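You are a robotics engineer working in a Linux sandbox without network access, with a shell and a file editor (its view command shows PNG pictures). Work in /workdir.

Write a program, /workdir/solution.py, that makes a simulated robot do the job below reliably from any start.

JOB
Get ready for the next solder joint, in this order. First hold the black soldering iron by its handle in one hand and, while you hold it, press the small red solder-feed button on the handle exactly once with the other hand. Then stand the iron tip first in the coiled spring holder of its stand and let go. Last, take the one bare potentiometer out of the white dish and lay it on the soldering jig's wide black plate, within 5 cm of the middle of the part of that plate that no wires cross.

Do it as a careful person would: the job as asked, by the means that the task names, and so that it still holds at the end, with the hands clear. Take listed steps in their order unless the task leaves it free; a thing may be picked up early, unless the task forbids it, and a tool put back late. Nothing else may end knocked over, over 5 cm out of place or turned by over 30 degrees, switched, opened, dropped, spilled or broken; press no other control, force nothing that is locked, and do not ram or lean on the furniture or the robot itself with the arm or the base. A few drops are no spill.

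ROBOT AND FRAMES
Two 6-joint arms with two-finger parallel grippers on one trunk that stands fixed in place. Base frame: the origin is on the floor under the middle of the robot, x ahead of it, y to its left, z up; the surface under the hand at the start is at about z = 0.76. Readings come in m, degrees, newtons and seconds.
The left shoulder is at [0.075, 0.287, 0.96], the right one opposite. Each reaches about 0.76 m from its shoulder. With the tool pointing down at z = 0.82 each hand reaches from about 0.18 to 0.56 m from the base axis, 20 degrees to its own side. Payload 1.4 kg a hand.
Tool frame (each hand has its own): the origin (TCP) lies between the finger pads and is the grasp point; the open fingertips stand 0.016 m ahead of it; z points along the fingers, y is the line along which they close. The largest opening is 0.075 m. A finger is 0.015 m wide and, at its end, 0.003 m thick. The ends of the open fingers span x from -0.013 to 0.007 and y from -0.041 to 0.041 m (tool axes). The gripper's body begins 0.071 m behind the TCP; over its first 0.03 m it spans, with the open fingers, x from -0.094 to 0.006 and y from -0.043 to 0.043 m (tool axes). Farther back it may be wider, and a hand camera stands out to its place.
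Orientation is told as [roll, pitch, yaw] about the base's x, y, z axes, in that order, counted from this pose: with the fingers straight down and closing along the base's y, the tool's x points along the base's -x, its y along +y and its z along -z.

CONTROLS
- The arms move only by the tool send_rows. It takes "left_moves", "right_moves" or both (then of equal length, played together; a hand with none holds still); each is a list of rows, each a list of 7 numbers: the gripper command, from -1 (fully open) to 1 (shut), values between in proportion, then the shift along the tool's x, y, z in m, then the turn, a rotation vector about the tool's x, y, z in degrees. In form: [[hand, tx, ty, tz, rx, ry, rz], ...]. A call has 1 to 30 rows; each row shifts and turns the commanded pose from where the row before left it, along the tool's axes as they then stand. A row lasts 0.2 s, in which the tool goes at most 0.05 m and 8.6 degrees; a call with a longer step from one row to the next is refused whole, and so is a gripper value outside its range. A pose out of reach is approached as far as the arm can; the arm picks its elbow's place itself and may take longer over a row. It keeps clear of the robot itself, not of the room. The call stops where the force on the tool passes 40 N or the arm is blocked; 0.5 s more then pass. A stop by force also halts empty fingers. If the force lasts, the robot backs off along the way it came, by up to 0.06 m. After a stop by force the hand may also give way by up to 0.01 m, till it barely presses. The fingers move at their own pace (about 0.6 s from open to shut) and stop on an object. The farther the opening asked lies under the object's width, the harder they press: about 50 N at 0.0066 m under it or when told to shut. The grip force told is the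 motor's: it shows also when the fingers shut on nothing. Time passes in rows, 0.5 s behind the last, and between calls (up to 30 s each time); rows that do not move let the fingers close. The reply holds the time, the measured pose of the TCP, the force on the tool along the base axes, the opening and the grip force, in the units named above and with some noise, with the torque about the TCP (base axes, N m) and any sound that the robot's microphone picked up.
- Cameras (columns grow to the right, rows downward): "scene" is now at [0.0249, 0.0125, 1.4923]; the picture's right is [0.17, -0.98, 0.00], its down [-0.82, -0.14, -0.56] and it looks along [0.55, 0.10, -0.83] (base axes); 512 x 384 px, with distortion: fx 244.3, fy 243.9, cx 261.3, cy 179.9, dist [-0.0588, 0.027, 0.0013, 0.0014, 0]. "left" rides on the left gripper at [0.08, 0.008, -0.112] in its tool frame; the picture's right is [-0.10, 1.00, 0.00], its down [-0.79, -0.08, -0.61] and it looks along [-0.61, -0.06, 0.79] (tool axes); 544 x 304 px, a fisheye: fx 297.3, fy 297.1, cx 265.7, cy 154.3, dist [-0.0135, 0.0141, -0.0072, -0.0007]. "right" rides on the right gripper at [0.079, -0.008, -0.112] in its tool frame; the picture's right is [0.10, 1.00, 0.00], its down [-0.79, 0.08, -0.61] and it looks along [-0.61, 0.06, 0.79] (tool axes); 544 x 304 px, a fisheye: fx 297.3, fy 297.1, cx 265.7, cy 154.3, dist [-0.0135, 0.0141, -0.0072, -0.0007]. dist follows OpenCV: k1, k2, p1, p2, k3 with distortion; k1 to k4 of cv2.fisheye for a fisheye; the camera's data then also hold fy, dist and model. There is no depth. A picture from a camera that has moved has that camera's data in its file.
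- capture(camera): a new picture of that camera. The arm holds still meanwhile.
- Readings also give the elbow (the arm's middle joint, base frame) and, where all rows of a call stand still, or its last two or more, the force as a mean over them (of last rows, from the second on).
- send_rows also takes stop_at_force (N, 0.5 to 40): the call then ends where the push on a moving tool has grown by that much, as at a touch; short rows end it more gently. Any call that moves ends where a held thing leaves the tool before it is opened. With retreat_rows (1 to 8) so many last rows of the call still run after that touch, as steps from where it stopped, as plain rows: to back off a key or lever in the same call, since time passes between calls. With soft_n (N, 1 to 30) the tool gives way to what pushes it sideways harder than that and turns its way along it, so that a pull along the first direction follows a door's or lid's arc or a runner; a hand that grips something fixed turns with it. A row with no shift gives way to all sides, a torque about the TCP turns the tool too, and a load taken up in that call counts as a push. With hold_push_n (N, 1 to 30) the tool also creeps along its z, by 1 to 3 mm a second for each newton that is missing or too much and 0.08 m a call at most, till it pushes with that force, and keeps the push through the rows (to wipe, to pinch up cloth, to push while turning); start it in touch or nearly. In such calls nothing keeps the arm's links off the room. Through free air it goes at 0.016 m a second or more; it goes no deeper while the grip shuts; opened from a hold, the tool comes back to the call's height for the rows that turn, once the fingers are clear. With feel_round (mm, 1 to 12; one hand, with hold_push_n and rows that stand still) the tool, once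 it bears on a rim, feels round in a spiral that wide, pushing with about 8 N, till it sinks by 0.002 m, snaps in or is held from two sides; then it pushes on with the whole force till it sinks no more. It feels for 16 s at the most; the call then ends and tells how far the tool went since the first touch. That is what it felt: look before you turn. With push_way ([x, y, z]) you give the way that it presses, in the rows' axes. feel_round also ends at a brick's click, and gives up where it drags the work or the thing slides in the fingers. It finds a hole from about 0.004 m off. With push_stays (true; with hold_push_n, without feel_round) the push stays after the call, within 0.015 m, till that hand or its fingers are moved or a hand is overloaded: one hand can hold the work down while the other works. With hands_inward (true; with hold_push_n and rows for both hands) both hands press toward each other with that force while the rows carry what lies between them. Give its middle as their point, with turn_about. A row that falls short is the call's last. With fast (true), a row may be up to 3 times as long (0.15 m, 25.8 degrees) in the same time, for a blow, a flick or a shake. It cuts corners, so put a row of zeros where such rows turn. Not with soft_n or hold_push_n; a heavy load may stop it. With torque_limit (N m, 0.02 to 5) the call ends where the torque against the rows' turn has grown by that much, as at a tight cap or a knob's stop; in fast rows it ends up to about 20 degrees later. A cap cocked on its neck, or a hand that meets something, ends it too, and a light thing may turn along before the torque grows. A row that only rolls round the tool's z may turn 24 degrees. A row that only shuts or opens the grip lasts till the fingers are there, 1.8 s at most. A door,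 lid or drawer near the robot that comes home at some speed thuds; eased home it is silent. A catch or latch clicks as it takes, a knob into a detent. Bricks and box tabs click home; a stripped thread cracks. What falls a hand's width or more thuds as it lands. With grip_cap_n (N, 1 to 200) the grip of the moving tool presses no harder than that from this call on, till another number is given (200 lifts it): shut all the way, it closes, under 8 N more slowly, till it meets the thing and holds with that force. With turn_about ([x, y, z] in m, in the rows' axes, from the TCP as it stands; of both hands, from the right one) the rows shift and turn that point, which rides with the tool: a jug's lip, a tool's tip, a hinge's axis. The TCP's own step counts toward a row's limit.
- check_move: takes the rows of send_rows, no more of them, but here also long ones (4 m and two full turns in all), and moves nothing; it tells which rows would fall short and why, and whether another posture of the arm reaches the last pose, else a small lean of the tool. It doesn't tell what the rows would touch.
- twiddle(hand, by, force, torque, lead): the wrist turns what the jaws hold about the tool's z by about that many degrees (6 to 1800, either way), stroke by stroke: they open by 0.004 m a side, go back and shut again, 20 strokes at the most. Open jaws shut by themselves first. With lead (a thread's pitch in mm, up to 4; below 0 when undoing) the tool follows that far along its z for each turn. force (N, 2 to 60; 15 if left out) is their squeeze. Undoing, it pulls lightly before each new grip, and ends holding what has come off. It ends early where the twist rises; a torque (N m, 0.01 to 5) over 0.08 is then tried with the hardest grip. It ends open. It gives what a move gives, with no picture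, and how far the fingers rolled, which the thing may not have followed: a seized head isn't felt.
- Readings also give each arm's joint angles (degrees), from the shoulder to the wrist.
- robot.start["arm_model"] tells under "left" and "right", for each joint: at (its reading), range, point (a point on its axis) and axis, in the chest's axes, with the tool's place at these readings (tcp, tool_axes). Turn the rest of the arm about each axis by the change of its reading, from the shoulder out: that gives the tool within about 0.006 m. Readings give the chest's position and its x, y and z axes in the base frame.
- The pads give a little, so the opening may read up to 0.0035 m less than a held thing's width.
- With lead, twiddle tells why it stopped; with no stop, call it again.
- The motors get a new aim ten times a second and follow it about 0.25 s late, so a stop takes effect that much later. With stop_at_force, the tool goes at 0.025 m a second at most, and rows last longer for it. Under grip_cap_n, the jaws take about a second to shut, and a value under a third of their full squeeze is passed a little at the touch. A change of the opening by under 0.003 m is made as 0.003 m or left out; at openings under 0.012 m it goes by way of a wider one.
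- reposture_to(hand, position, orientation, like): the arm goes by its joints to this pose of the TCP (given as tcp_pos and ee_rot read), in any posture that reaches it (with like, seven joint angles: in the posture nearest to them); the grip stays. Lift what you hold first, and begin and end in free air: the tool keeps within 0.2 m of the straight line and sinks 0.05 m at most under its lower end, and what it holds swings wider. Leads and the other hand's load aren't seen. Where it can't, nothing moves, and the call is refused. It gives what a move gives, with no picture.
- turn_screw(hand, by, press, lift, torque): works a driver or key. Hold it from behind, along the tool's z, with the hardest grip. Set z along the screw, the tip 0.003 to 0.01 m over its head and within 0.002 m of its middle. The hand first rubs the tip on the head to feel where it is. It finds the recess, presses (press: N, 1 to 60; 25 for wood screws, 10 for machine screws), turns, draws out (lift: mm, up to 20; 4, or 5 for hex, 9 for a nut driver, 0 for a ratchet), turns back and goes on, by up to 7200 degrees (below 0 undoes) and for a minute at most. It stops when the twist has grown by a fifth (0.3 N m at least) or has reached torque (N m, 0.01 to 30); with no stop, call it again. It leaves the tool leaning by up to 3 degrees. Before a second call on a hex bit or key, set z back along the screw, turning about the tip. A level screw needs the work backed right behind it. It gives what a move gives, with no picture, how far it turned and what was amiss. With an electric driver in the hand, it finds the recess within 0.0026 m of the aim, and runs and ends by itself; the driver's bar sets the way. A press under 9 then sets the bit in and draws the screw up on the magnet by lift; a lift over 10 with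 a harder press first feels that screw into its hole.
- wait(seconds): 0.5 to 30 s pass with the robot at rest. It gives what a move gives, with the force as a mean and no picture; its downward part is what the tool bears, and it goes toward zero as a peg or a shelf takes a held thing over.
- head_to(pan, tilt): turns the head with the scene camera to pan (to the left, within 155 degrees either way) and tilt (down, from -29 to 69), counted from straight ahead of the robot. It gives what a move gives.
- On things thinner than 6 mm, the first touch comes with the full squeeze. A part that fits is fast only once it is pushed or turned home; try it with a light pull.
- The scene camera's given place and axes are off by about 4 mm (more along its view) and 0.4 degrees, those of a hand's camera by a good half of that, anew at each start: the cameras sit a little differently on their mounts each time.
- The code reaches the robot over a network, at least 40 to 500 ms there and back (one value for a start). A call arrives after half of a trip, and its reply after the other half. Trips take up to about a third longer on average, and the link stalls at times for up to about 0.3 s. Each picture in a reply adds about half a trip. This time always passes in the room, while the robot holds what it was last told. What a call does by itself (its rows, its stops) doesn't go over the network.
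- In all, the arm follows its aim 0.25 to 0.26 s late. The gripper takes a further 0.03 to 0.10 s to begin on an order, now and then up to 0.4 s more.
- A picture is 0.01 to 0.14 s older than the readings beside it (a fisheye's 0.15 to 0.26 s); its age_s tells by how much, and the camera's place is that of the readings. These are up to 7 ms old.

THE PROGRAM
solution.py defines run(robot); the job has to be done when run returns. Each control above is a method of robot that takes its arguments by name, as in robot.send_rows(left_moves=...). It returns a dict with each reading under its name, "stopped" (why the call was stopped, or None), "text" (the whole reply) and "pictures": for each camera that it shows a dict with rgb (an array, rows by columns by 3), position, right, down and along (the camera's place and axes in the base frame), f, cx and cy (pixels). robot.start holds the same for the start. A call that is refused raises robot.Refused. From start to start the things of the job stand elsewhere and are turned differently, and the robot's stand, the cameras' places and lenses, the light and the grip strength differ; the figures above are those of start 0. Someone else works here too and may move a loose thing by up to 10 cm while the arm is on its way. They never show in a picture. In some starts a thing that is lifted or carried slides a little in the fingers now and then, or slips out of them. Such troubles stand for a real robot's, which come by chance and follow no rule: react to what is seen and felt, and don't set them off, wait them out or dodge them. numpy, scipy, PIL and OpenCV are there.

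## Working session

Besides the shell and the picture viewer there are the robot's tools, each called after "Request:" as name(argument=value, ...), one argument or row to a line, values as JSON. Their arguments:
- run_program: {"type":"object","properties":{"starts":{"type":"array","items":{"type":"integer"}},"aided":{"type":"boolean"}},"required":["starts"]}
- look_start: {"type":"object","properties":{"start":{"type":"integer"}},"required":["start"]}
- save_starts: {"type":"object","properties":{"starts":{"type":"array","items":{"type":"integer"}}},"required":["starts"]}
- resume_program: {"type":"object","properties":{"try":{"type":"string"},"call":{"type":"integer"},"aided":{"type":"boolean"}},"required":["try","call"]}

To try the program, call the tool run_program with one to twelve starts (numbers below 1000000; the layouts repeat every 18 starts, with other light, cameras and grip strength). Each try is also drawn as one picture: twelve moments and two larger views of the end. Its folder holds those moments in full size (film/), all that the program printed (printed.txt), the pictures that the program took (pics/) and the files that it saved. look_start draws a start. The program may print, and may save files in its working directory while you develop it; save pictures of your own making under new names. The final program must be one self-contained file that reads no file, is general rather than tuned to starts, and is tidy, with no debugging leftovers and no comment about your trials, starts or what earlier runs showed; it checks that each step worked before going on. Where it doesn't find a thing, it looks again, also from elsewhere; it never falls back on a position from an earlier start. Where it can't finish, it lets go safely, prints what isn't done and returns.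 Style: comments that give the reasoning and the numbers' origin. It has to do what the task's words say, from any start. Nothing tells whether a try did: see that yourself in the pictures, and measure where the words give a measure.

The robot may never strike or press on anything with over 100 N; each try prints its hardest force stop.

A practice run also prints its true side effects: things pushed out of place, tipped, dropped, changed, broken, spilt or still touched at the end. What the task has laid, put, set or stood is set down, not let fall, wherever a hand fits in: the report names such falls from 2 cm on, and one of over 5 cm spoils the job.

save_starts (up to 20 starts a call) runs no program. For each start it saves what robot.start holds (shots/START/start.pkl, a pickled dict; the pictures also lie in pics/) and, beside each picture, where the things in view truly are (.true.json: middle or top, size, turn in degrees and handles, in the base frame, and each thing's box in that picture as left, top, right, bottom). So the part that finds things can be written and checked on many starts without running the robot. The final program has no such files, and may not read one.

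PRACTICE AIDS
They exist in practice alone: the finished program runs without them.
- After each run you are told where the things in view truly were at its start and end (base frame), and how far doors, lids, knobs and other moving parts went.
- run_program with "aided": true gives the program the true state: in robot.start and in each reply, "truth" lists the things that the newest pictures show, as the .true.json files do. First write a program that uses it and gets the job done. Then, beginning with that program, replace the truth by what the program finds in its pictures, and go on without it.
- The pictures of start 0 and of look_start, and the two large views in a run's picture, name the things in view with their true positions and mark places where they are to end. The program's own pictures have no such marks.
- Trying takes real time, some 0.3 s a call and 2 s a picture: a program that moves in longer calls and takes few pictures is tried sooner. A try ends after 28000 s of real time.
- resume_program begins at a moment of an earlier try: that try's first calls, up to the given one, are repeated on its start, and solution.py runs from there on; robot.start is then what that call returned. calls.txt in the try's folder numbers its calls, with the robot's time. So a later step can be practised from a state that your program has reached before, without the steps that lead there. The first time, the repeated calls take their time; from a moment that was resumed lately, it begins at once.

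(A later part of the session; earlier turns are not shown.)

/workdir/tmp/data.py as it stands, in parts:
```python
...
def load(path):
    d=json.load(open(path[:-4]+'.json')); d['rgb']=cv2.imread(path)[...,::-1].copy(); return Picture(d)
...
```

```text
truly, at the start (base frame, m): soldering iron middle [0.377, -0.256, 0.771], turned 86.0 degrees; solder feed button middle [0.381, -0.256, 0.782], slid to -0.0 (shut 0.0, open 0.002); spring holder top [0.564, -0.166, 0.777], turned -90.0 degrees; jig-held potentiometer middle [0.52, 0.236, 0.773], turned -90.0 degrees; black jig plate top [0.38, 0.045, 0.779], turned -95.0 degrees; jig-held potentiometer middle [0.345, -0.002, 0.772], turned -95.0 degrees; short paper sheet middle [0.387, -0.208, 0.76], its own corners [[0.311, -0.126, 0.76], [0.297, -0.266, 0.76], [0.461, -0.284, 0.76], [0.479, -0.156, 0.76]], 100% lying open; potentiometer shaft middle [0.344, -0.015, 0.77], turned to 150.0 degrees (shut 0.0, open 300.0); jig-held potentiometer middle [0.361, -0.004, 0.772], turned -95.0 degrees; potentiometer shaft middle [0.36, -0.016, 0.77], turned to 150.0 degrees (shut 0.0, open 300.0); lead plug middle [0.377, 0.106, 0.763], turned to -0.2 degrees (shut 0.0, open 100.0); jig-held potentiometer middle [0.376, -0.005, 0.772], turned -95.0 degrees; potentiometer shaft middle [0.375, -0.017, 0.77], turned to 150.0 degrees (shut 0.0, open 300.0); jig-held potentiometer middle [0.392, -0.006, 0.772], turned -95.0 degrees; potentiometer shaft middle [0.391, -0.019, 0.77], turned to 150.0 degrees (shut 0.0, open 300.0); jig-held potentiometer middle [0.408, -0.008, 0.772], turned -95.0 degrees
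truly, at the end (base frame, m): soldering iron middle [0.579, -0.164, 0.887], turned -179.0 degrees; solder feed button middle [0.568, -0.161, 0.889], slid to -0.0 (shut 0.0, open 0.002); spring holder top [0.564, -0.166, 0.777], turned -90.0 degrees; jig-held potentiometer middle [0.398, 0.055, 0.787], turned -100.0 degrees; black jig plate top [0.38, 0.045, 0.779], turned -95.0 degrees; lead dish middle [0.405, 0.59, 0.773], turned -90.0 degrees; solder feed tube middle [0.532, -0.41, 0.81]; iron cable middle [0.533, -0.337, 0.851]; kitchen scale tare button middle [0.349, 0.72, 0.779], slid to -0.0 (shut 0.0, open 0.002); cream card sheet middle [0.454, 0.312, 0.76], its own corners [[0.314, 0.502, 0.76], [0.31, 0.132, 0.76], [0.593, 0.122, 0.761], [0.597, 0.492, 0.76]], 100% lying open; red wire end middle [0.364, 0.21, 0.762], turned to -0.0 degrees (shut 0.0, open 40.0); yellow wire end middle [0.367, 0.21, 0.762], turned to 0.0 degrees (shut 0.0, open 40.0); heat dial middle [0.57, -0.516, 0.795], turned to 162.0 degrees (shut 0.0, open 270.0); short paper sheet middle [0.387, -0.208, 0.76], its own corners [[0.311, -0.126, 0.76], [0.297, -0.267, 0.76], [0.461, -0.284, 0.76], [0.479, -0.156, 0.76]], 100% lying open; wire lead middle [0.366, 0.205, 0.762], turned 95.0 degrees; packing tape roll middle [0.513, -0.274, 0.797], turned -90.0 degrees
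truly, parts that move: solder feed button slides from 0 (shut) to 2 (open) mm: -0 at the start, -0 to 2 on the way, -0 at the end; potentiometer shaft turns from 0 (shut) to 300 (open) degrees: 150 at the start, 150 to 150 on the way, 150 at the end; potentiometer shaft turns from 0 (shut) to 300 (open) degrees: 150 at the start, 150 to 150 on the way, 150 at the end; lead plug turns from 0 (shut) to 100 (open) degrees: -0.2 at the start, -0.3 to -0 on the way, -0.3 at the end; potentiometer shaft turns from 0 (shut) to 300 (open) degrees: 150 at the start, 150 to 150 on the way, 150 at the end; potentiometer shaft turns from 0 (shut) to 300 (open) degrees: 150 at the start, 150 to 150 on the way, 150 at the end; lead plug turns from 0 (shut) to 100 (open) degrees: -0 at the start, -0 to -0 on the way, -0 at the end; lead plug turns from 0 (shut) to 100 (open) degrees: -0 at the start, -0 to -0 on the way, -0 at the end

start 424: the program ran to its end; ended at 194 s after 175 calls; force stops 0; side effects: none; picture: runs/046_start424/film.png
truly, at the start (base frame, m): soldering iron middle [0.301, -0.248, 0.771], turned 76.0 degrees; solder feed button middle [0.305, -0.248, 0.782], slid to -0.0 (shut 0.0, open 0.002); spring holder top [0.514, -0.166, 0.777], turned -90.0 degrees; jig-held potentiometer middle [0.47, 0.236, 0.773], turned -90.0 degrees; black jig plate top [0.33, 0.045, 0.779], turned -95.0 degrees; short paper sheet middle [0.337, -0.208, 0.76], its own corners [[0.261, -0.126, 0.76], [0.247, -0.266, 0.761], [0.411, -0.284, 0.76], [0.429, -0.156, 0.76]], 100% lying open; pen cap middle [0.407, -0.202, 0.763], turned 94.0 degrees; packing tape roll middle [0.463, -0.274, 0.797], turned -90.0 degrees; jig-held potentiometer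 middle [0.295, -0.002, 0.772], turned -95.0 degrees; jig-held potentiometer middle [0.311, -0.004, 0.772], turned -95.0 degrees; potentiometer shaft middle [0.294, -0.014, 0.77], turned to 150.0 degrees (shut 0.0, open 300.0); jig-held potentiometer middle [0.326, -0.005, 0.772], turned -95.0 degrees; potentiometer shaft middle [0.31, -0.016, 0.77], turned to 150.0 degrees (shut 0.0, open 300.0); potentiometer shaft middle [0.325, -0.017, 0.77], turned to 150.0 degrees (shut 0.0, open 300.0); jig-held potentiometer middle [0.342, -0.006, 0.772], turned -95.0 degrees; lead plug middle [0.327, 0.106, 0.763], turned to -0.1 degrees (shut 0.0, open 100.0)
truly, at the end (base frame, m): soldering iron middle [0.53, -0.167, 0.886], turned 176.0 degrees; solder feed button middle [0.519, -0.161, 0.889], slid to -0.0 (shut 0.0, open 0.002); spring holder top [0.514, -0.166, 0.777], turned -90.0 degrees; jig-held potentiometer middle [0.335, 0.036, 0.787], turned -88.0 degrees; black jig plate top [0.33, 0.045, 0.779], turned -95.0 degrees; lead dish middle [0.355, 0.59, 0.773], turned -90.0 degrees; iron cable middle [0.47, -0.348, 0.849]; solder feed tube middle [0.484, -0.4, 0.808]; cream card sheet middle [0.404, 0.312, 0.76], its own corners [[0.264, 0.502, 0.76], [0.26, 0.132, 0.76], [0.543, 0.122, 0.761], [0.547, 0.492, 0.76]], 100% lying open; heat dial middle [0.52, -0.516, 0.795], turned to 162.0 degrees (shut 0.0, open 270.0); packing tape roll middle [0.463, -0.274, 0.797], turned -90.0 degrees; spare solder spool middle [0.52, -0.445, 0.775], turned -90.0 degrees; feed dial middle [0.52, -0.565, 0.795], turned to 90.0 degrees (shut 0.0, open 270.0); station power switch middle [0.527, -0.616, 0.835], turned to -13.0 degrees (shut -13.0, open 13.0); short paper sheet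 middle [0.337, -0.208, 0.76], its own corners [[0.261, -0.126, 0.76], [0.247, -0.266, 0.76], [0.411, -0.284, 0.76], [0.429, -0.156, 0.76]], 100% lying open; red wire end middle [0.314, 0.21, 0.762], turned to -0.0 degrees (shut 0.0, open 40.0)
truly, parts that move: solder feed button slides from 0 (shut) to 2 (open) mm: -0 at the start, -0 to 2 on the way, -0 at the end; potentiometer shaft turns from 0 (shut) to 300 (open) degrees: 150 at the start, 150 to 150 on the way, 150 at the end; potentiometer shaft turns from 0 (shut) to 300 (open) degrees: 150 at the start, 150 to 150 on the way, 150 at the end; potentiometer shaft turns from 0 (shut) to 300 (open) degrees: 150 at the start, 150 to 150 on the way, 150 at the end; lead plug turns from 0 (shut) to 100 (open) degrees: -0.1 at the start, -0.3 to -0.1 on the way, -0.3 at the end; lead plug turns from 0 (shut) to 100 (open) degrees: -0 at the start, -0 to -0 on the way, -0 at the end; lead plug turns from 0 (shut) to 100 (open) degrees: -0 at the start, -0 to -0 on the way, -0 at the end; lead wire turns from 0 (shut) to 100 (open) degrees: 0 at the start, 0 to 0 on the way, 0 at the end

start 425: the program ran to its end; ended at 196 s after 178 calls; force stops 0; side effects: none; picture: runs/046_start425/film.png
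truly, at the start (base frame, m): soldering iron middle [0.29, -0.169, 0.771], turned 105.0 degrees; solder feed button middle [0.294, -0.168, 0.782], slid to -0.0 (shut 0.0, open 0.002); spring holder top [0.514, -0.066, 0.777], turned -90.0 degrees; jig-held potentiometer middle [0.47, 0.336, 0.773], turned -90.0 degrees; black jig plate top [0.33, 0.145, 0.779], turned -95.0 degrees; lead wire middle [0.402, 0.179, 0.78], turned to -0.0 degrees (shut 0.0, open 100.0); lead plug middle [0.407, 0.214, 0.777], turned to 0.0 degrees (shut 0.0, open 100.0); lead wire middle [0.425, 0.18, 0.78], turned to -0.0 degrees (shut 0.0, open 100.0); lead plug middle [0.327, 0.206, 0.763], turned to -0.1 degrees (shut 0.0, open 100.0); lead plug middle [0.427, 0.216, 0.778], turned to 0.0 degrees (shut 0.0, open 100.0); lead wire middle [0.436, 0.178, 0.781], turned to -0.2 degrees (shut 0.0, open 100.0); lead wire middle [0.324, 0.23, 0.762], turned to 0.0 degrees (shut 0.0, open 100.0); lead plug middle [0.444, 0.213, 0.782], turned to -0.0 degrees (shut 0.0, open 100.0); lead wire middle [0.405, 0.122, 0.78], turned to -0.7 degrees (shut 0.0, open 100.0); lead wire middle [0.448, 0.18, 0.78], turned to -0.0 degrees (shut 0.0, open 100.0); soldering jig middle [0.369, 0.096, 0.77], turned -95.0 degrees
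truly, at the end (base frame, m): soldering iron middle [0.532, -0.058, 0.887], turned -174.0 degrees; solder feed button middle [0.52, -0.056, 0.889], slid to -0.0 (shut 0.0, open 0.002); spring holder top [0.518, -0.061, 0.777], turned -96.0 degrees; jig-held potentiometer middle [0.341, 0.151, 0.787], turned -83.0 degrees; black jig plate top [0.33, 0.145, 0.779], turned -95.0 degrees; red wire end middle [0.314, 0.31, 0.762], turned to -0.0 degrees (shut 0.0, open 40.0); yellow wire end middle [0.317, 0.31, 0.762], turned to 0.0 degrees (shut 0.0, open 40.0); cream card sheet middle [0.404, 0.412, 0.76], its own corners [[0.264, 0.602, 0.76], [0.26, 0.232, 0.76], [0.543, 0.222, 0.761], [0.547, 0.592, 0.76]], 100% lying open; wire lead middle [0.316, 0.305, 0.762], turned 95.0 degrees; wire lead middle [0.388, 0.328, 0.765], turned -71.0 degrees; wire lead middle [0.39, 0.325, 0.762], turned -73.0 degrees; red wire end middle [0.391, 0.324, 0.766], turned to -0.0 degrees (shut 0.0, open 40.0); yellow wire end middle [0.39, 0.323, 0.764], turned to -0.0 degrees (shut 0.0, open 40.0); wire lead middle [0.399, 0.321, 0.762], turned -65.0 degrees; lead wire middle [0.32, 0.27, 0.762], turned to 0.0 degrees (shut 0.0, open 100.0); yellow wire end middle [0.392, 0.319, 0.761], turned to 0.0 degrees (shut 0.0, open 40.0)
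truly, parts that move: solder feed button slides from 0 (shut) to 2 (open) mm: -0 at the start, -0 to 1.7 on the way, -0 at the end; lead wire turns from 0 (shut) to 100 (open) degrees: -0 at the start, -0 to -0 on the way, -0 at the end; lead plug turns from 0 (shut) to 100 (open) degrees: 0 at the start, 0 to 0 on the way, 0 at the end; lead wire turns from 0 (shut) to 100 (open) degrees: -0 at the start, -0.1 to -0 on the way, -0.1 at the end; lead plug turns from 0 (shut) to 100 (open) degrees: -0.1 at the start, -0.3 to -0.1 on the way, -0.3 at the end; lead plug turns from 0 (shut) to 100 (open) degrees: 0 at the start, 0 to 0 on the way, 0 at the end; lead wire turns from 0 (shut) to 100 (open) degrees: -0.2 at the start, -0.2 to -0.2 on the way, -0.2 at the end; lead wire turns from 0 (shut) to 100 (open) degrees: 0 at the start, 0 to 0 on the way, 0 at the end

start 426: the program ran to its end; ended at 255 s after 200 calls; force stops 0; side effects: none; picture: runs/046_start426/film.png
truly, at the start (base frame, m): soldering iron middle [0.267, -0.197, 0.771], turned 87.0 degrees; solder feed button middle [0.271, -0.197, 0.782], slid to -0.0 (shut 0.0, open 0.002); spring holder top [0.514, -0.116, 0.777], turned -90.0 degrees; jig-held potentiometer middle [0.47, 0.286, 0.773], turned -90.0 degrees; black jig plate top [0.33, 0.095, 0.779], turned -95.0 degrees; jig-held potentiometer middle [0.311, 0.046, 0.772], turned -95.0 degrees; jig-held potentiometer middle [0.326, 0.045, 0.772], turned -95.0 degrees; jig-held potentiometer middle [0.295, 0.048, 0.772], turned -95.0 degrees; jig-held potentiometer middle [0.342, 0.044, 0.772], turned -95.0 degrees; soldering jig middle [0.369, 0.046, 0.77], turned -95.0 degrees; lead wire middle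 [0.402, 0.129, 0.78], turned to -0.0 degrees (shut 0.0, open 100.0); potentiometer shaft middle [0.31, 0.034, 0.77], turned to 150.0 degrees (shut 0.0, open 300.0); jig-held potentiometer middle [0.357, 0.042, 0.772], turned -95.0 degrees; lead wire middle [0.405, 0.072, 0.78], turned to -0.7 degrees (shut 0.0, open 100.0); potentiometer shaft middle [0.325, 0.033, 0.77], turned to 150.0 degrees (shut 0.0, open 300.0); potentiometer shaft middle [0.294, 0.036, 0.77], turned to 150.0 degrees (shut 0.0, open 300.0)
truly, at the end (base frame, m): soldering iron middle [0.529, -0.113, 0.887], turned -170.0 degrees; solder feed button middle [0.518, -0.11, 0.889], slid to -0.0 (shut 0.0, open 0.002); spring holder top [0.514, -0.116, 0.777], turned -90.0 degrees; jig-held potentiometer middle [0.324, 0.099, 0.787], turned -89.0 degrees; black jig plate top [0.33, 0.095, 0.779], turned -95.0 degrees; cream card sheet middle [0.404, 0.362, 0.76], its own corners [[0.264, 0.552, 0.76], [0.26, 0.182, 0.76], [0.543, 0.172, 0.761], [0.547, 0.542, 0.76]], 100% lying open; lead dish middle [0.355, 0.64, 0.773], turned -90.0 degrees; red wire end middle [0.314, 0.26, 0.762], turned to -0.0 degrees (shut 0.0, open 40.0); yellow wire end middle [0.317, 0.26, 0.762], turned to 0.0 degrees (shut 0.0, open 40.0); wire lead middle [0.385, 0.277, 0.763], turned -71.0 degrees; wire lead middle [0.39, 0.275, 0.762], turned -73.0 degrees; wire lead middle [0.316, 0.255, 0.762], turned 95.0 degrees; red wire end middle [0.389, 0.272, 0.764], turned to 0.1 degrees (shut 0.0, open 40.0); yellow wire end middle [0.387, 0.272, 0.762], turned to -0.2 degrees (shut 0.0, open 40.0); wire lead middle [0.399, 0.271, 0.762], turned -65.0 degrees; yellow wire end middle [0.391, 0.269, 0.761], turned to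 0.4 degrees (shut 0.0, open 40.0)
truly, parts that move: solder feed button slides from 0 (shut) to 2 (open) mm: -0 at the start, -0 to 2 on the way, -0 at the end; lead wire turns from 0 (shut) to 100 (open) degrees: -0 at the start, -0 to -0 on the way, -0 at the end; potentiometer shaft turns from 0 (shut) to 300 (open) degrees: 150 at the start, 150 to 150 on the way, 150 at the end; lead wire turns from 0 (shut) to 100 (open) degrees: -0.7 at the start, -0.7 to -0.7 on the way, -0.7 at the end; potentiometer shaft turns from 0 (shut) to 300 (open) degrees: 150 at the start, 150 to 150 on the way, 150 at the end; potentiometer shaft turns from 0 (shut) to 300 (open) degrees: 150 at the start, 150 to 150 on the way, 150 at the end; lead plug turns from 0 (shut) to 100 (open) degrees: 0 at the start, 0 to 0 on the way, 0 at the end; lead plug turns from 0 (shut) to 100 (open) degrees: -0 at the start, -0 to -0 on the way, -0 at the end
While pressing the iron's button and standing it in its coil: the fingers jammed before they met the handle.

start 427: the program ran to its end; ended at 227 s after 192 calls; force stops 0; side effects: none; picture: runs/046_start427/film.png
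truly, at the start (base frame, m): soldering iron middle [0.228, -0.249, 0.771], turned 96.0 degrees; solder feed button middle [0.232, -0.248, 0.782], slid to -0.0 (shut 0.0, open 0.002); spring holder top [0.464, -0.166, 0.777], turned -90.0 degrees; jig-held potentiometer middle [0.42, 0.236, 0.773], turned -90.0 degrees; black jig plate top [0.28, 0.045, 0.779], turned -95.0 degrees; jig-held potentiometer middle [0.261, -0.004, 0.772], turned -95.0 degrees; jig-held potentiometer middle [0.245, -0.002, 0.772], turned -95.0 degrees; jig-held potentiometer middle [0.276, -0.005, 0.772], turned -95.0 degrees; jig-held potentiometer middle [0.292, -0.006, 0.772], turned -95.0 degrees; potentiometer shaft middle [0.26, -0.016, 0.77], turned to 150.0 degrees (shut 0.0, open 300.0); potentiometer shaft middle [0.244, -0.014, 0.77], turned to 150.0 degrees (shut 0.0, open 300.0); potentiometer shaft middle [0.275, -0.017, 0.77], turned to 150.0 degrees (shut 0.0, open 300.0); jig-held potentiometer middle [0.308, -0.008, 0.772], turned -95.0 degrees; potentiometer shaft middle [0.291, -0.019, 0.77], turned to 150.0 degrees (shut 0.0, open 300.0); soldering jig middle [0.319, -0.004, 0.77], turned -95.0 degrees; potentiometer shaft middle [0.306, -0.02, 0.77], turned to 150.0 degrees (shut 0.0, open 300.0)
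truly, at the end (base frame, m): soldering iron middle [0.479, -0.163, 0.887], turned -174.0 degrees; solder feed button middle [0.468, -0.16, 0.889], slid to -0.0 (shut 0.0, open 0.002); spring holder top [0.464, -0.166, 0.777], turned -90.0 degrees; jig-held potentiometer middle [0.288, 0.026, 0.787], turned -89.0 degrees; black jig plate top [0.281, 0.045, 0.779], turned -95.0 degrees; lead plug middle [0.241, 0.572, 0.766], turned to -0.0 degrees (shut 0.0, open 100.0); lead plug middle [0.241, 0.59, 0.766], turned to -0.0 degrees (shut 0.0, open 100.0); lead dish middle [0.305, 0.59, 0.773], turned -90.0 degrees; lead plug middle [0.241, 0.622, 0.766], turned to -0.0 degrees (shut 0.0, open 100.0); iron cable middle [0.436, -0.339, 0.852]; solder feed tube middle [0.439, -0.392, 0.808]; heat dial middle [0.47, -0.516, 0.795], turned to 162.0 degrees (shut 0.0, open 270.0); kitchen scale tare button middle [0.249, 0.72, 0.779], slid to -0.0 (shut 0.0, open 0.002); spare solder spool middle [0.47, -0.445, 0.775], turned -90.0 degrees; feed dial middle [0.47, -0.565, 0.795], turned to 90.0 degrees (shut 0.0, open 270.0); cream card sheet middle [0.354, 0.312, 0.76], its own corners [[0.214, 0.502, 0.76], [0.21, 0.132, 0.76], [0.493, 0.122, 0.761], [0.497, 0.492, 0.76]], 100% lying open
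truly, parts that move: solder feed button slides from 0 (shut) to 2 (open) mm: -0 at the start, -0 to 1.6 on the way, -0 at the end; potentiometer shaft turns from 0 (shut) to 300 (open) degrees: 150 at the start, 150 to 150 on the way, 150 at the end; potentiometer shaft turns from 0 (shut) to 300 (open) degrees: 150 at the start, 150 to 150 on the way, 150 at the end; potentiometer shaft turns from 0 (shut) to 300 (open) degrees: 150 at the start, 150 to 150 on the way, 150 at the end; potentiometer shaft turns from 0 (shut) to 300 (open) degrees: 150 at the start, 150 to 150 on the way, 150 at the end; potentiometer shaft turns from 0 (shut) to 300 (open) degrees: 150 at the start, 150 to 150 on the way, 150 at the end; lead wire turns from 0 (shut) to 100 (open) degrees: -0 at the start, -0 to -0 on the way, -0 at the end; lead wire turns from 0 (shut) to 100 (open) degrees: -0 at the start, -0 to -0 on the way, -0 at the end

start 474: the program ran to its end; ended at 201 s after 189 calls; force stops 0; side effects: none; picture: runs/046_start474/film.png
truly, at the start (base frame, m): soldering iron middle [0.297, -0.317, 0.771], turned 70.0 degrees; solder feed button middle [0.3, -0.318, 0.782], slid to -0.0 (shut 0.0, open 0.002); spring holder top [0.514, -0.216, 0.777], turned -90.0 degrees; jig-held potentiometer middle [0.47, 0.186, 0.773], turned -90.0 degrees; black jig plate top [0.33, -0.005, 0.779], turned -95.0 degrees; lead plug middle [0.327, 0.056, 0.763], turned to -0.1 degrees (shut 0.0, open 100.0); lead wire middle [0.324, 0.08, 0.762], turned to 0.0 degrees (shut 0.0, open 100.0); lead wire middle [0.322, 0.1, 0.762], turned to -0.2 degrees (shut 0.0, open 100.0); lead wire middle [0.32, 0.12, 0.762], turned to 0.0 degrees (shut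 0.0, open 100.0); short paper sheet middle [0.337, -0.258, 0.76], its own corners [[0.261, -0.176, 0.76], [0.247, -0.316, 0.761], [0.411, -0.334, 0.76], [0.429, -0.206, 0.76]], 100% lying open; jig-held potentiometer middle [0.295, -0.052, 0.772], turned -95.0 degrees; jig-held potentiometer middle [0.311, -0.053, 0.772], turned -95.0 degrees; lead wire middle [0.402, 0.029, 0.78], turned to -0.0 degrees (shut 0.0, open 100.0); wire lead middle [0.316, 0.155, 0.762], turned 95.0 degrees; jig-held potentiometer middle [0.326, -0.055, 0.772], turned -95.0 degrees; potentiometer shaft middle [0.294, -0.064, 0.77], turned to 150.0 degrees (shut 0.0, open 300.0)
truly, at the end (base frame, m): soldering iron middle [0.53, -0.217, 0.886], turned 176.0 degrees; solder feed button middle [0.52, -0.211, 0.889], slid to -0.0 (shut 0.0, open 0.002); spring holder top [0.514, -0.216, 0.777], turned -90.0 degrees; jig-held potentiometer middle [0.337, 0.013, 0.787], turned -86.0 degrees; black jig plate top [0.33, -0.005, 0.779], turned -95.0 degrees; lead dish middle [0.355, 0.54, 0.773], turned -90.0 degrees; iron cable middle [0.483, -0.394, 0.848]; solder feed tube middle [0.488, -0.435, 0.806]; short paper sheet middle [0.337, -0.258, 0.76], its own corners [[0.261, -0.176, 0.76], [0.247, -0.316, 0.76], [0.411, -0.334, 0.76], [0.429, -0.206, 0.76]], 100% lying open; packing tape roll middle [0.463, -0.323, 0.797], turned -90.0 degrees; cream card sheet middle [0.404, 0.262, 0.76], its own corners [[0.264, 0.452, 0.76], [0.26, 0.082, 0.76], [0.543, 0.072, 0.761], [0.547, 0.442, 0.76]], 100% lying open; heat dial middle [0.52, -0.566, 0.795], turned to 162.0 degrees (shut 0.0, open 270.0); spare solder spool middle [0.52, -0.495, 0.775], turned -90.0 degrees; pen cap middle [0.407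, -0.252, 0.763], turned 95.0 degrees; circuit board middle [0.467, -0.314, 0.761], turned -97.0 degrees; kitchen scale middle [0.385, 0.725, 0.769], turned -90.0 degrees
truly, parts that move: solder feed button slides from 0 (shut) to 2 (open) mm: -0 at the start, -0 to 2 on the way, -0 at the end; lead plug turns from 0 (shut) to 100 (open) degrees: -0.1 at the start, -0.1 to 0 on the way, 0 at the end; lead wire turns from 0 (shut) to 100 (open) degrees: 0 at the start, 0 to 0 on the way, 0 at the end; lead wire turns from 0 (shut) to 100 (open) degrees: -0.2 at the start, -0.4 to -0.2 on the way, -0.4 at the end; lead wire turns from 0 (shut) to 100 (open) degrees: 0 at the start, 0 to 0 on the way, 0 at the end; lead wire turns from 0 (shut) to 100 (open) degrees: -0 at the start, -0 to -0 on the way, -0 at the end; potentiometer shaft turns from 0 (shut) to 300 (open) degrees: 150 at the start, 150 to 150 on the way, 150 at the end; lead plug turns from 0 (shut) to 100 (open) degrees: -0 at the start, -0 to -0 on the way, -0 at the end

start 444: the program ran to its end; ended at 222 s after 188 calls; force stops 0; side effects: none; picture: runs/046_start444/film.png
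truly, at the start (base frame, m): soldering iron middle [0.267, -0.197, 0.771], turned 87.0 degrees; solder feed button middle [0.271, -0.197, 0.782], slid to -0.0 (shut 0.0, open 0.002); spring holder top [0.514, -0.116, 0.777], turned -90.0 degrees; jig-held potentiometer middle [0.47, 0.286, 0.773], turned -90.0 degrees; black jig plate top [0.33, 0.095, 0.779], turned -95.0 degrees; packing tape roll middle [0.463, -0.224, 0.797], turned -90.0 degrees; short paper sheet middle [0.337, -0.158, 0.76], its own corners [[0.261, -0.076, 0.76], [0.247, -0.216, 0.76], [0.411, -0.234, 0.76], [0.429, -0.106, 0.76]], 100% lying open; pen cap middle [0.407, -0.152, 0.763], turned 94.0 degrees; lead plug middle [0.327, 0.156, 0.763], turned to -0.1 degrees (shut 0.0, open 100.0); lead wire middle [0.402, 0.129, 0.78], turned to -0.0 degrees (shut 0.0, open 100.0); jig-held potentiometer middle [0.295, 0.048, 0.772], turned -95.0 degrees; jig-held potentiometer middle [0.311, 0.046, 0.772], turned -95.0 degrees; lead wire middle [0.324, 0.18, 0.762], turned to 0.0 degrees (shut 0.0, open 100.0); jig-held potentiometer middle [0.326, 0.045, 0.772], turned -95.0 degrees; soldering jig middle [0.369, 0.046, 0.77], turned -95.0 degrees; jig-held potentiometer middle [0.342, 0.044, 0.772], turned -95.0 degrees
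truly, at the end (base frame, m): soldering iron middle [0.529, -0.12, 0.886], turned -163.0 degrees; solder feed button middle [0.517, -0.115, 0.888], slid to -0.0 (shut 0.0, open 0.002); spring holder top [0.513, -0.123, 0.777], turned -89.0 degrees; jig-held potentiometer middle [0.334, 0.093, 0.787], turned -87.0 degrees; black jig plate top [0.33, 0.095, 0.779], turned -95.0 degrees; cream card sheet middle [0.404, 0.362, 0.76], its own corners [[0.264, 0.552, 0.76], [0.26, 0.182, 0.76], [0.543, 0.172, 0.761], [0.547, 0.542, 0.76]], 100% lying open; lead dish middle [0.355, 0.64, 0.773], turned -90.0 degrees; red wire end middle [0.314, 0.26, 0.762], turned to -0.0 degrees (shut 0.0, open 40.0); yellow wire end middle [0.317, 0.26, 0.762], turned to 0.0 degrees (shut 0.0, open 40.0); wire lead middle [0.388, 0.278, 0.765], turned -71.0 degrees; wire lead middle [0.316, 0.255, 0.762], turned 95.0 degrees; wire lead middle [0.39, 0.275, 0.762], turned -73.0 degrees; red wire end middle [0.391, 0.274, 0.766], turned to -0.0 degrees (shut 0.0, open 40.0); yellow wire end middle [0.39, 0.273, 0.764], turned to -0.0 degrees (shut 0.0, open 40.0); wire lead middle [0.399, 0.271, 0.762], turned -65.0 degrees; iron cable middle [0.475, -0.292, 0.85]
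truly, parts that move: solder feed button slides from 0 (shut) to 2 (open) mm: -0 at the start, -0 to 1.9 on the way, -0 at the end; lead plug turns from 0 (shut) to 100 (open) degrees: -0.1 at the start, -0.2 to -0 on the way, -0.2 at the end; lead wire turns from 0 (shut) to 100 (open) degrees: -0 at the start, -0 to -0 on the way, -0 at the end; lead wire turns from 0 (shut) to 100 (open) degrees: 0 at the start, 0 to 0 on the way, 0 at the end; lead plug turns from 0 (shut) to 100 (open) degrees: 0 at the start, 0 to 0 on the way, 0 at the end; lead plug turns from 0 (shut) to 100 (open) degrees: -0 at the start, -0 to -0 on the way, -0 at the end; lead plug turns from 0 (shut) to 100 (open) degrees: -0 at the start, -0 to -0 on the way, -0 at the end; lead plug turns from 0 (shut) to 100 (open) degrees: 0 at the start, 0 to 0 on the way, 0 at the end
While pressing the iron's button and standing it in its coil: the fingers jammed before they met the handle.

start 435: the program ran to its end; ended at 195 s after 182 calls; force stops 0; side effects: none; picture: runs/046_start435/film.png
truly, at the start (base frame, m): soldering iron middle [0.343, -0.269, 0.771], turned 112.0 degrees; solder feed button middle [0.347, -0.268, 0.782], slid to -0.0 (shut 0.0, open 0.002); spring holder top [0.564, -0.166, 0.777], turned -90.0 degrees; jig-held potentiometer middle [0.52, 0.236, 0.773], turned -90.0 degrees; black jig plate top [0.38, 0.045, 0.779], turned -95.0 degrees; jig-held potentiometer middle [0.345, -0.002, 0.772], turned -95.0 degrees; potentiometer shaft middle [0.344, -0.014, 0.77], turned to 150.0 degrees (shut 0.0, open 300.0); jig-held potentiometer middle [0.361, -0.004, 0.772], turned -95.0 degrees; short paper sheet middle [0.387, -0.208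, 0.76], its own corners [[0.311, -0.126, 0.76], [0.297, -0.266, 0.761], [0.461, -0.284, 0.76], [0.479, -0.156, 0.76]], 100% lying open; potentiometer shaft middle [0.36, -0.016, 0.77], turned to 150.0 degrees (shut 0.0, open 300.0); jig-held potentiometer middle [0.376, -0.005, 0.772], turned -95.0 degrees; potentiometer shaft middle [0.375, -0.017, 0.77], turned to 150.0 degrees (shut 0.0, open 300.0); jig-held potentiometer middle [0.392, -0.006, 0.772], turned -95.0 degrees; lead plug middle [0.377, 0.106, 0.763], turned to -0.1 degrees (shut 0.0, open 100.0); potentiometer shaft middle [0.391, -0.019, 0.77], turned to 150.0 degrees (shut 0.0, open 300.0); jig-held potentiometer middle [0.407, -0.008, 0.772], turned -95.0 degrees
truly, at the end (base frame, m): soldering iron middle [0.579, -0.161, 0.887], turned -161.0 degrees; solder feed button middle [0.567, -0.159, 0.889], slid to -0.0 (shut 0.0, open 0.002); spring holder top [0.564, -0.166, 0.777], turned -90.0 degrees; jig-held potentiometer middle [0.383, 0.057, 0.787], turned -81.0 degrees; black jig plate top [0.381, 0.046, 0.779], turned -95.0 degrees; lead dish middle [0.405, 0.59, 0.773], turned -90.0 degrees; kitchen scale tare button middle [0.349, 0.72, 0.779], slid to -0.0 (shut 0.0, open 0.002); solder feed tube middle [0.536, -0.405, 0.809]; cream card sheet middle [0.454, 0.312, 0.76], its own corners [[0.314, 0.502, 0.76], [0.31, 0.132, 0.76], [0.593, 0.122, 0.761], [0.597, 0.492, 0.76]], 100% lying open; iron cable middle [0.544, -0.327, 0.838]; red wire end middle [0.364, 0.21, 0.762], turned to -0.0 degrees (shut 0.0, open 40.0); yellow wire end middle [0.367, 0.21, 0.762], turned to -0.0 degrees (shut 0.0, open 40.0); short paper sheet middle [0.387, -0.208, 0.76], its own corners [[0.311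, -0.126, 0.76], [0.297, -0.266, 0.76], [0.461, -0.284, 0.76], [0.479, -0.156, 0.76]], 100% lying open; wire lead middle [0.366, 0.205, 0.762], turned 95.0 degrees; wire lead middle [0.438, 0.228, 0.765], turned -71.0 degrees; packing tape roll middle [0.512, -0.274, 0.797], turned -90.0 degrees
truly, parts that move: solder feed button slides from 0 (shut) to 2 (open) mm: -0 at the start, -0 to 2 on the way, -0 at the end; potentiometer shaft turns from 0 (shut) to 300 (open) degrees: 150 at the start, 150 to 150 on the way, 150 at the end; potentiometer shaft turns from 0 (shut) to 300 (open) degrees: 150 at the start, 150 to 150 on the way, 150 at the end; potentiometer shaft turns from 0 (shut) to 300 (open) degrees: 150 at the start, 150 to 150 on the way, 150 at the end; lead plug turns from 0 (shut) to 100 (open) degrees: -0.1 at the start, -0.5 to -0 on the way, -0.5 at the end; potentiometer shaft turns from 0 (shut) to 300 (open) degrees: 150 at the start, 150 to 150 on the way, 150 at the end; lead plug turns from 0 (shut) to 100 (open) degrees: -0 at the start, -0 to -0 on the way, -0 at the end; lead plug turns from 0 (shut) to 100 (open) degrees: -0 at the start, -0 to -0 on the way, -0 at the end

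start 492: the program ran to its end; ended at 242 s after 166 calls; force stops 0; side effects: none; picture: runs/046_start492/film.png
truly, at the start (base frame, m): soldering iron middle [0.297, -0.317, 0.771], turned 70.0 degrees; solder feed button middle [0.3, -0.318, 0.782], slid to -0.0 (shut 0.0, open 0.002); spring holder top [0.514, -0.216, 0.777], turned -90.0 degrees; jig-held potentiometer middle [0.47, 0.186, 0.773], turned -90.0 degrees; black jig plate top [0.33, -0.005, 0.779], turned -95.0 degrees; jig-held potentiometer middle [0.295, -0.052, 0.772], turned -95.0 degrees; short paper sheet middle [0.337, -0.258, 0.76], its own corners [[0.261, -0.176, 0.76], [0.247, -0.316, 0.761], [0.411, -0.334, 0.76], [0.429, -0.206, 0.76]], 100% lying open; lead plug middle [0.327, 0.056, 0.763], turned to -0.1 degrees (shut 0.0, open 100.0); jig-held potentiometer middle [0.311, -0.054, 0.772], turned -95.0 degrees; lead wire middle [0.324, 0.08, 0.762], turned to 0.0 degrees (shut 0.0, open 100.0); jig-held potentiometer middle [0.326, -0.055, 0.772], turned -95.0 degrees; potentiometer shaft middle [0.294, -0.064, 0.77], turned to 150.0 degrees (shut 0.0, open 300.0); potentiometer shaft middle [0.31, -0.066, 0.77], turned to 150.0 degrees (shut 0.0, open 300.0); jig-held potentiometer middle [0.342, -0.056, 0.772], turned -95.0 degrees; lead wire middle [0.322, 0.1, 0.762], turned to -0.2 degrees (shut 0.0, open 100.0); potentiometer shaft middle [0.325, -0.067, 0.77], turned to 150.0 degrees (shut 0.0, open 300.0)
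truly, at the end (base frame, m): soldering iron middle [0.53, -0.217, 0.886], turned 177.0 degrees; solder feed button middle [0.521, -0.21, 0.888], slid to -0.0 (shut 0.0, open 0.002); spring holder top [0.514, -0.216, 0.777], turned -90.0 degrees; jig-held potentiometer middle [0.331, 0.019, 0.786], turned -83.0 degrees; black jig plate top [0.33, -0.005, 0.779], turned -95.0 degrees; lead dish middle [0.355, 0.54, 0.773], turned -90.0 degrees; iron cable middle [0.482, -0.395, 0.849]; solder feed tube middle [0.488, -0.436, 0.806]; short paper sheet middle [0.337, -0.258, 0.76], its own corners [[0.261, -0.176, 0.76], [0.247, -0.316, 0.76], [0.411, -0.334, 0.76], [0.429, -0.206, 0.76]], 100% lying open; packing tape roll middle [0.463, -0.324, 0.797], turned -90.0 degrees; cream card sheet middle [0.404, 0.262, 0.76], its own corners [[0.264, 0.452, 0.76], [0.26, 0.082, 0.76], [0.543, 0.072, 0.761], [0.547, 0.442, 0.76]], 100% lying open; heat dial middle [0.52, -0.566, 0.795], turned to 162.0 degrees (shut 0.0, open 270.0); spare solder spool middle [0.52, -0.495, 0.775], turned -90.0 degrees; pen cap middle [0.407, -0.252, 0.763], turned 94.0 degrees; circuit board middle [0.467, -0.314, 0.761], turned -97.0 degrees; kitchen scale middle [0.385, 0.725, 0.769], turned -90.0 degrees
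truly, parts that move: solder feed button slides from 0 (shut) to 2 (open) mm: -0 at the start, -0 to 1.9 on the way, -0 at the end; lead plug turns from 0 (shut) to 100 (open) degrees: -0.1 at the start, -0.1 to -0.1 on the way, -0.1 at the end; lead wire turns from 0 (shut) to 100 (open) degrees: 0 at the start, 0 to 0 on the way, 0 at the end; potentiometer shaft turns from 0 (shut) to 300 (open) degrees: 150 at the start, 150 to 150 on the way, 150 at the end; potentiometer shaft turns from 0 (shut) to 300 (open) degrees: 150 at the start, 150 to 150 on the way, 150 at the end; lead wire turns from 0 (shut) to 100 (open) degrees: -0.2 at the start, -0.3 to -0.2 on the way, -0.3 at the end; potentiometer shaft turns from 0 (shut) to 300 (open) degrees: 150 at the start, 150 to 150 on the way, 150 at the end; lead plug turns from 0 (shut) to 100 (open) degrees: -0 at the start, -0 to -0 on the way, -0 at the end
```

```bash
cd /workdir; ls runs/046_start422/pics/*.png | xargs -n1 basename | tr '\n' ' '; echo; tail -50 runs/046_start422/calls.txt | tr '\n' ';'
```

```text
000_left.png 000_right.png 000_scene.png 003_scene.png 004_scene.png 006_right.png 008_right.png 011_right.png 013_right.png 029_right.png 031_right.png 046_right.png 048_right.png 052_left.png 054_left.png 058_left.png 060_left.png 061_right.png 063_right.png 065_left.png 067_left.png 068_right.png 071_right.png 096_scene.png 099_left.png 101_left.png 102_scene.png 103_right.png 105_right.png 111_left.png 113_left.png 114_scene.png 117_left.png 119_left.png 120_scene.png 124_left.png 127_left.png 128_scene.png 151_scene.png 153_scene.png 155_left.png 157_left.png 160_left.png 162_left.png 164_left.png 166_left.png 168_left.png 170_left.png 173_left.png 175_left.png 177_left.png 192_scene.png 194_left.png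 196_left.png 204_scene.png 
131 139.7 s capture;132 145.6 s send_rows;133 145.7 s capture;134 151.6 s send_rows;135 151.7 s capture;136 152.8 s wait;137 152.9 s capture;138 154.0 s wait;139 154.1 s capture;140 155.9 s send_rows;141 156.0 s capture;142 157.1 s wait;143 157.2 s capture;144 158.8 s send_rows;145 158.9 s capture;146 160.0 s wait;147 160.1 s capture;148 161.9 s send_rows;149 162.0 s capture;150 163.2 s wait;151 163.2 s capture;152 164.3 s send_rows;153 164.3 s capture;154 165.5 s wait;155 165.5 s capture;156 167.2 s send_rows;157 168.0 s send_rows;158 168.8 s send_rows;159 169.5 s send_rows;160 170.3 s send_rows;161 171.1 s send_rows;162 171.9 s send_rows;163 172.6 s send_rows;164 173.4 s send_rows;165 175.7 s send_rows;166 176.5 s send_rows;167 177.5 s send_rows;168 178.5 s send_rows;169 178.5 s capture;170 183.4 s send_rows;171 183.4 s capture;172 184.6 s wait;173 184.6 s capture;174 186.7 s send_rows;175 187.4 s send_rows;176 188.4 s send_rows;177 189.8 s send_rows;178 190.6 s send_rows;179 195.3 s send_rows;180 195.4 s capture;
```

View /workdir/runs/046_start422/film.png

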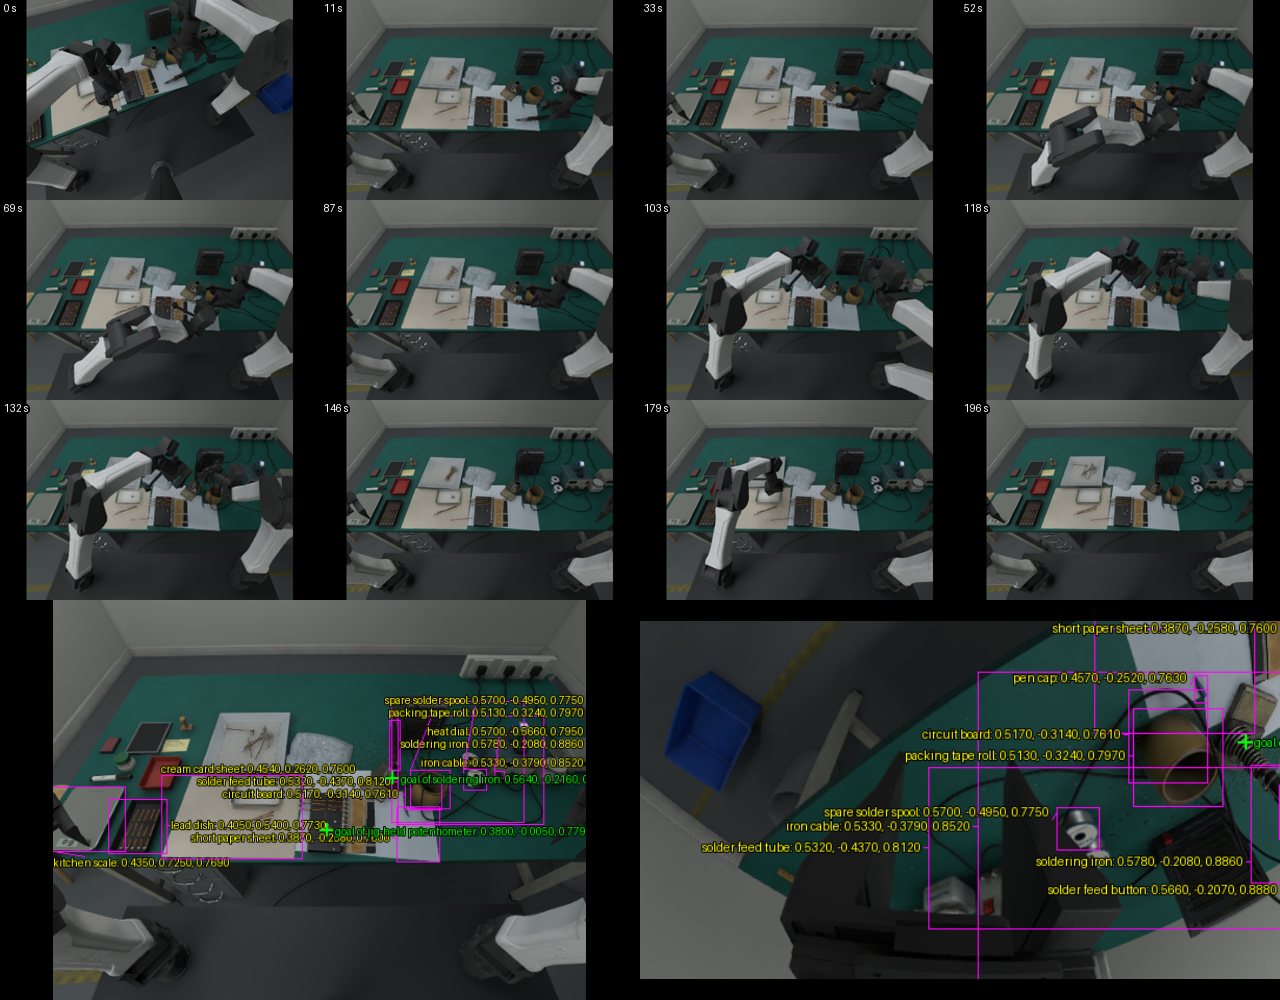

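```bash
cd /workdir; python3 - <<'E'
from PIL import Image, ImageDraw
import json
d='runs/046_start422/pics/'
W=Image.new('RGB',(1632,304*2+360))
for k,n in enumerate(['157_left','162_left','170_left','177_left','194_left','196_left']):
    im=Image.open(d+n+'.png').convert('RGB'); j=json.load(open(d+n+'.json'))
    ImageDraw.Draw(im).text((4,4),n+' '+str([round(v,3) for v in j['position']]),fill='yellow')
    W.paste(im,(k%3*544,k//3*304))
for k,n in enumerate(['153_scene','192_scene','204_scene']):
    im=Image.open(d+n+'.png').convert('RGB').crop((140,95,320,215)).resize((540,360),Image.LANCZOS)
    ImageDraw.Draw(im).text((4,4),n,fill='yellow'); W.paste(im,(k*544,608))
W.save('tmp/s422.png')
E
```

```text
(no output)
```

View /workdir/tmp/s422.png

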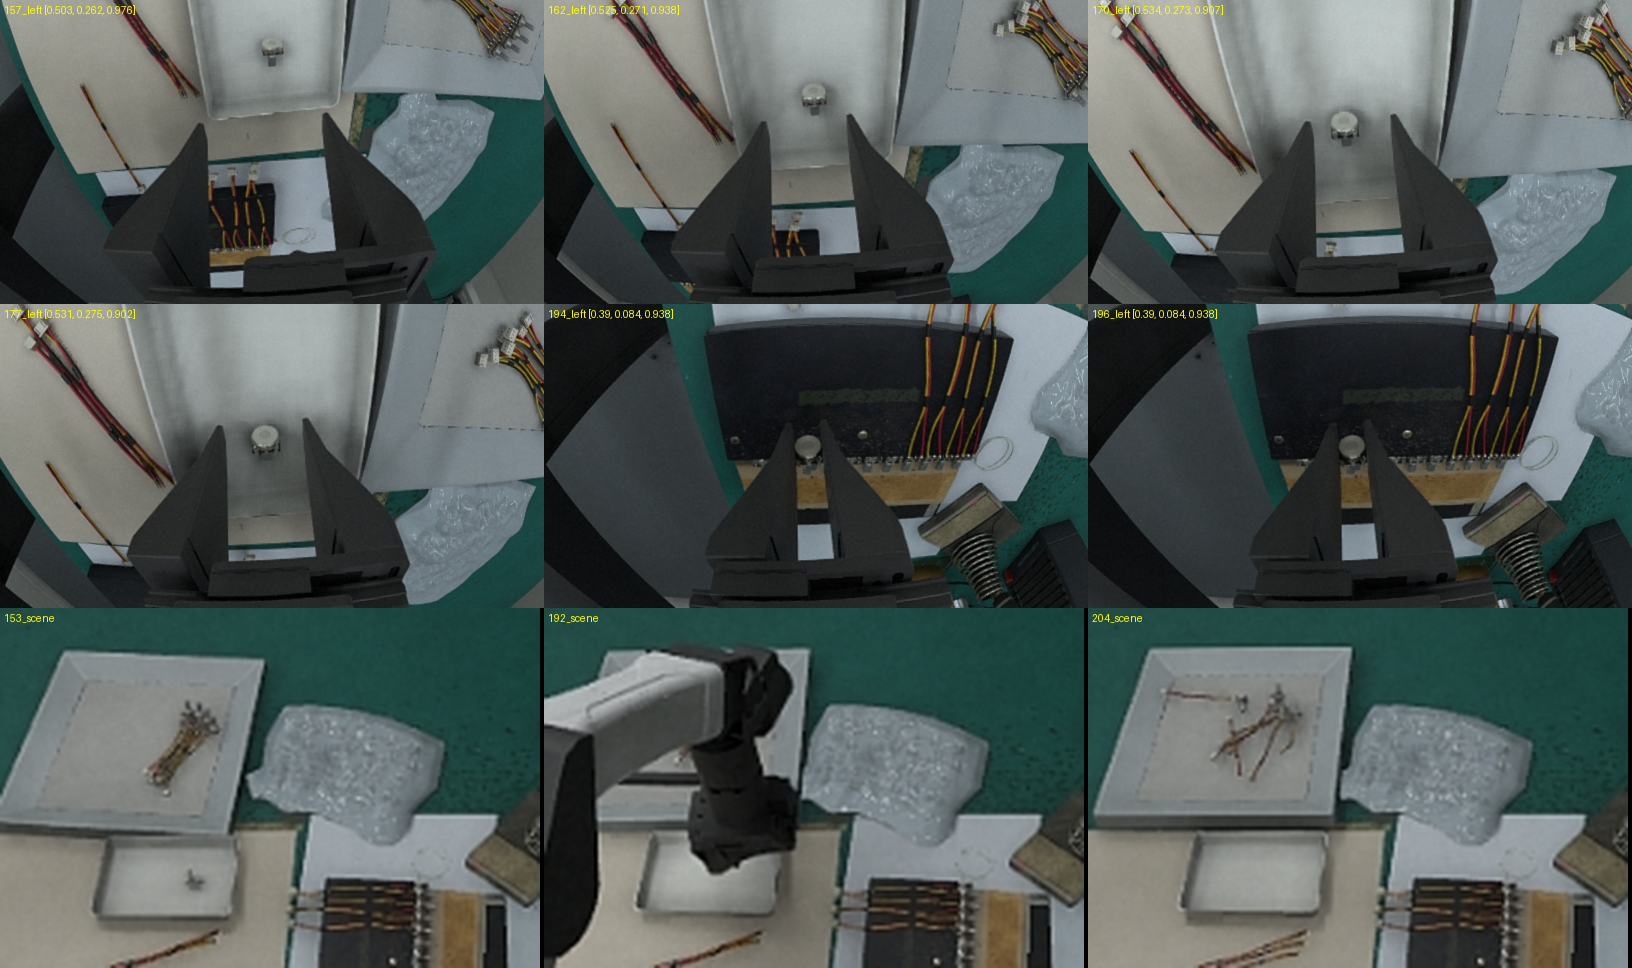

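```bash
cd /workdir; cmp solution.py runs/046_start492/solution.py && cmp solution.py runs/045_start410/solution.py && echo "same file as tested"; grep -n -i -E "\btruth\b|aided|\blog\(|debug|open\(|pickle|np\.load|imread|imwrite|trial|\blab\b|start [0-9]|earlier run|TODO" solution.py; grep -n "^import\|^from\|print(" solution.py; python3 - <<'E'
import glob,json,numpy as np
from PIL import Image, ImageDraw
W=Image.new('RGB',(4*400,3*360))
for k,s in enumerate([438,456,422,423,424,425,426,427,474,444,435,492]):
    f=sorted(glob.glob(f'runs/046_start{s}/pics/*scene.png'))[-1]
    c=Image.open(f).convert('RGB').crop((150,75,370,273)).resize((400,360),Image.LANCZOS)
    a=np.asarray(c,np.float32); a=255*(a/np.percentile(a,99.5)).clip(0,1)**0.7
    c=Image.fromarray(a.astype(np.uint8)); ImageDraw.Draw(c).text((4,4),str(s),fill='yellow')
    W.paste(c,(k%4*400,k//4*360))
W.save('tmp/ends46.png')
E
cat runs/04[56]_*/printed.txt | cut -c1-200
```

```text
same file as tested
149:    return np.log(rgb[..., 1] + 6)
361:        warm = np.log(rgb[..., 0] / rgb[..., 2]).mean(1)
416:    then, now = (cv2.GaussianBlur(np.log(rgb + 15), (0, 0), 0.8) for rgb in (then, now))
425:    black = then.max(-1) < np.log(np.percentile(empty.rgb, 95) / 5 + 15)
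10:import contextlib
11:import copy
13:import cv2
14:import numpy as np
15:from scipy.spatial.transform import Rotation
1415:        print(f"While {job.NAME}: {reason}.")
1431:            print(f"Not done: {job.NAME}, since {reason}.")
1433:        print(f"Not done: one press of the feed button. Of {rig.clicks} clicks heard, "
While pressing the iron's button and standing it in its coil: the right hand was stopped: stopped in row 4 (right hand): the held thing left the tool; the commanded pose is now the measured one.
While pressing the iron's button and standing it in its coil: the right hand was stopped: stopped in row 4 (right hand): the held thing left the tool; the commanded pose is now the measured one.
While pressing the iron's button and standing it in its coil: the right hand was stopped: stopped in row 1 (right hand): the held thing left the tool; the commanded pose is now the measured one.
While pressing the iron's button and standing it in its coil: the fingers jammed before they met the handle.
While pressing the iron's button and standing it in its coil: the right hand was stopped: stopped in row 4 (right hand): the held thing left the tool; the commanded pose is now the measured one.
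While pressing the iron's button and standing it in its coil: the fingers jammed before they met the handle.
```

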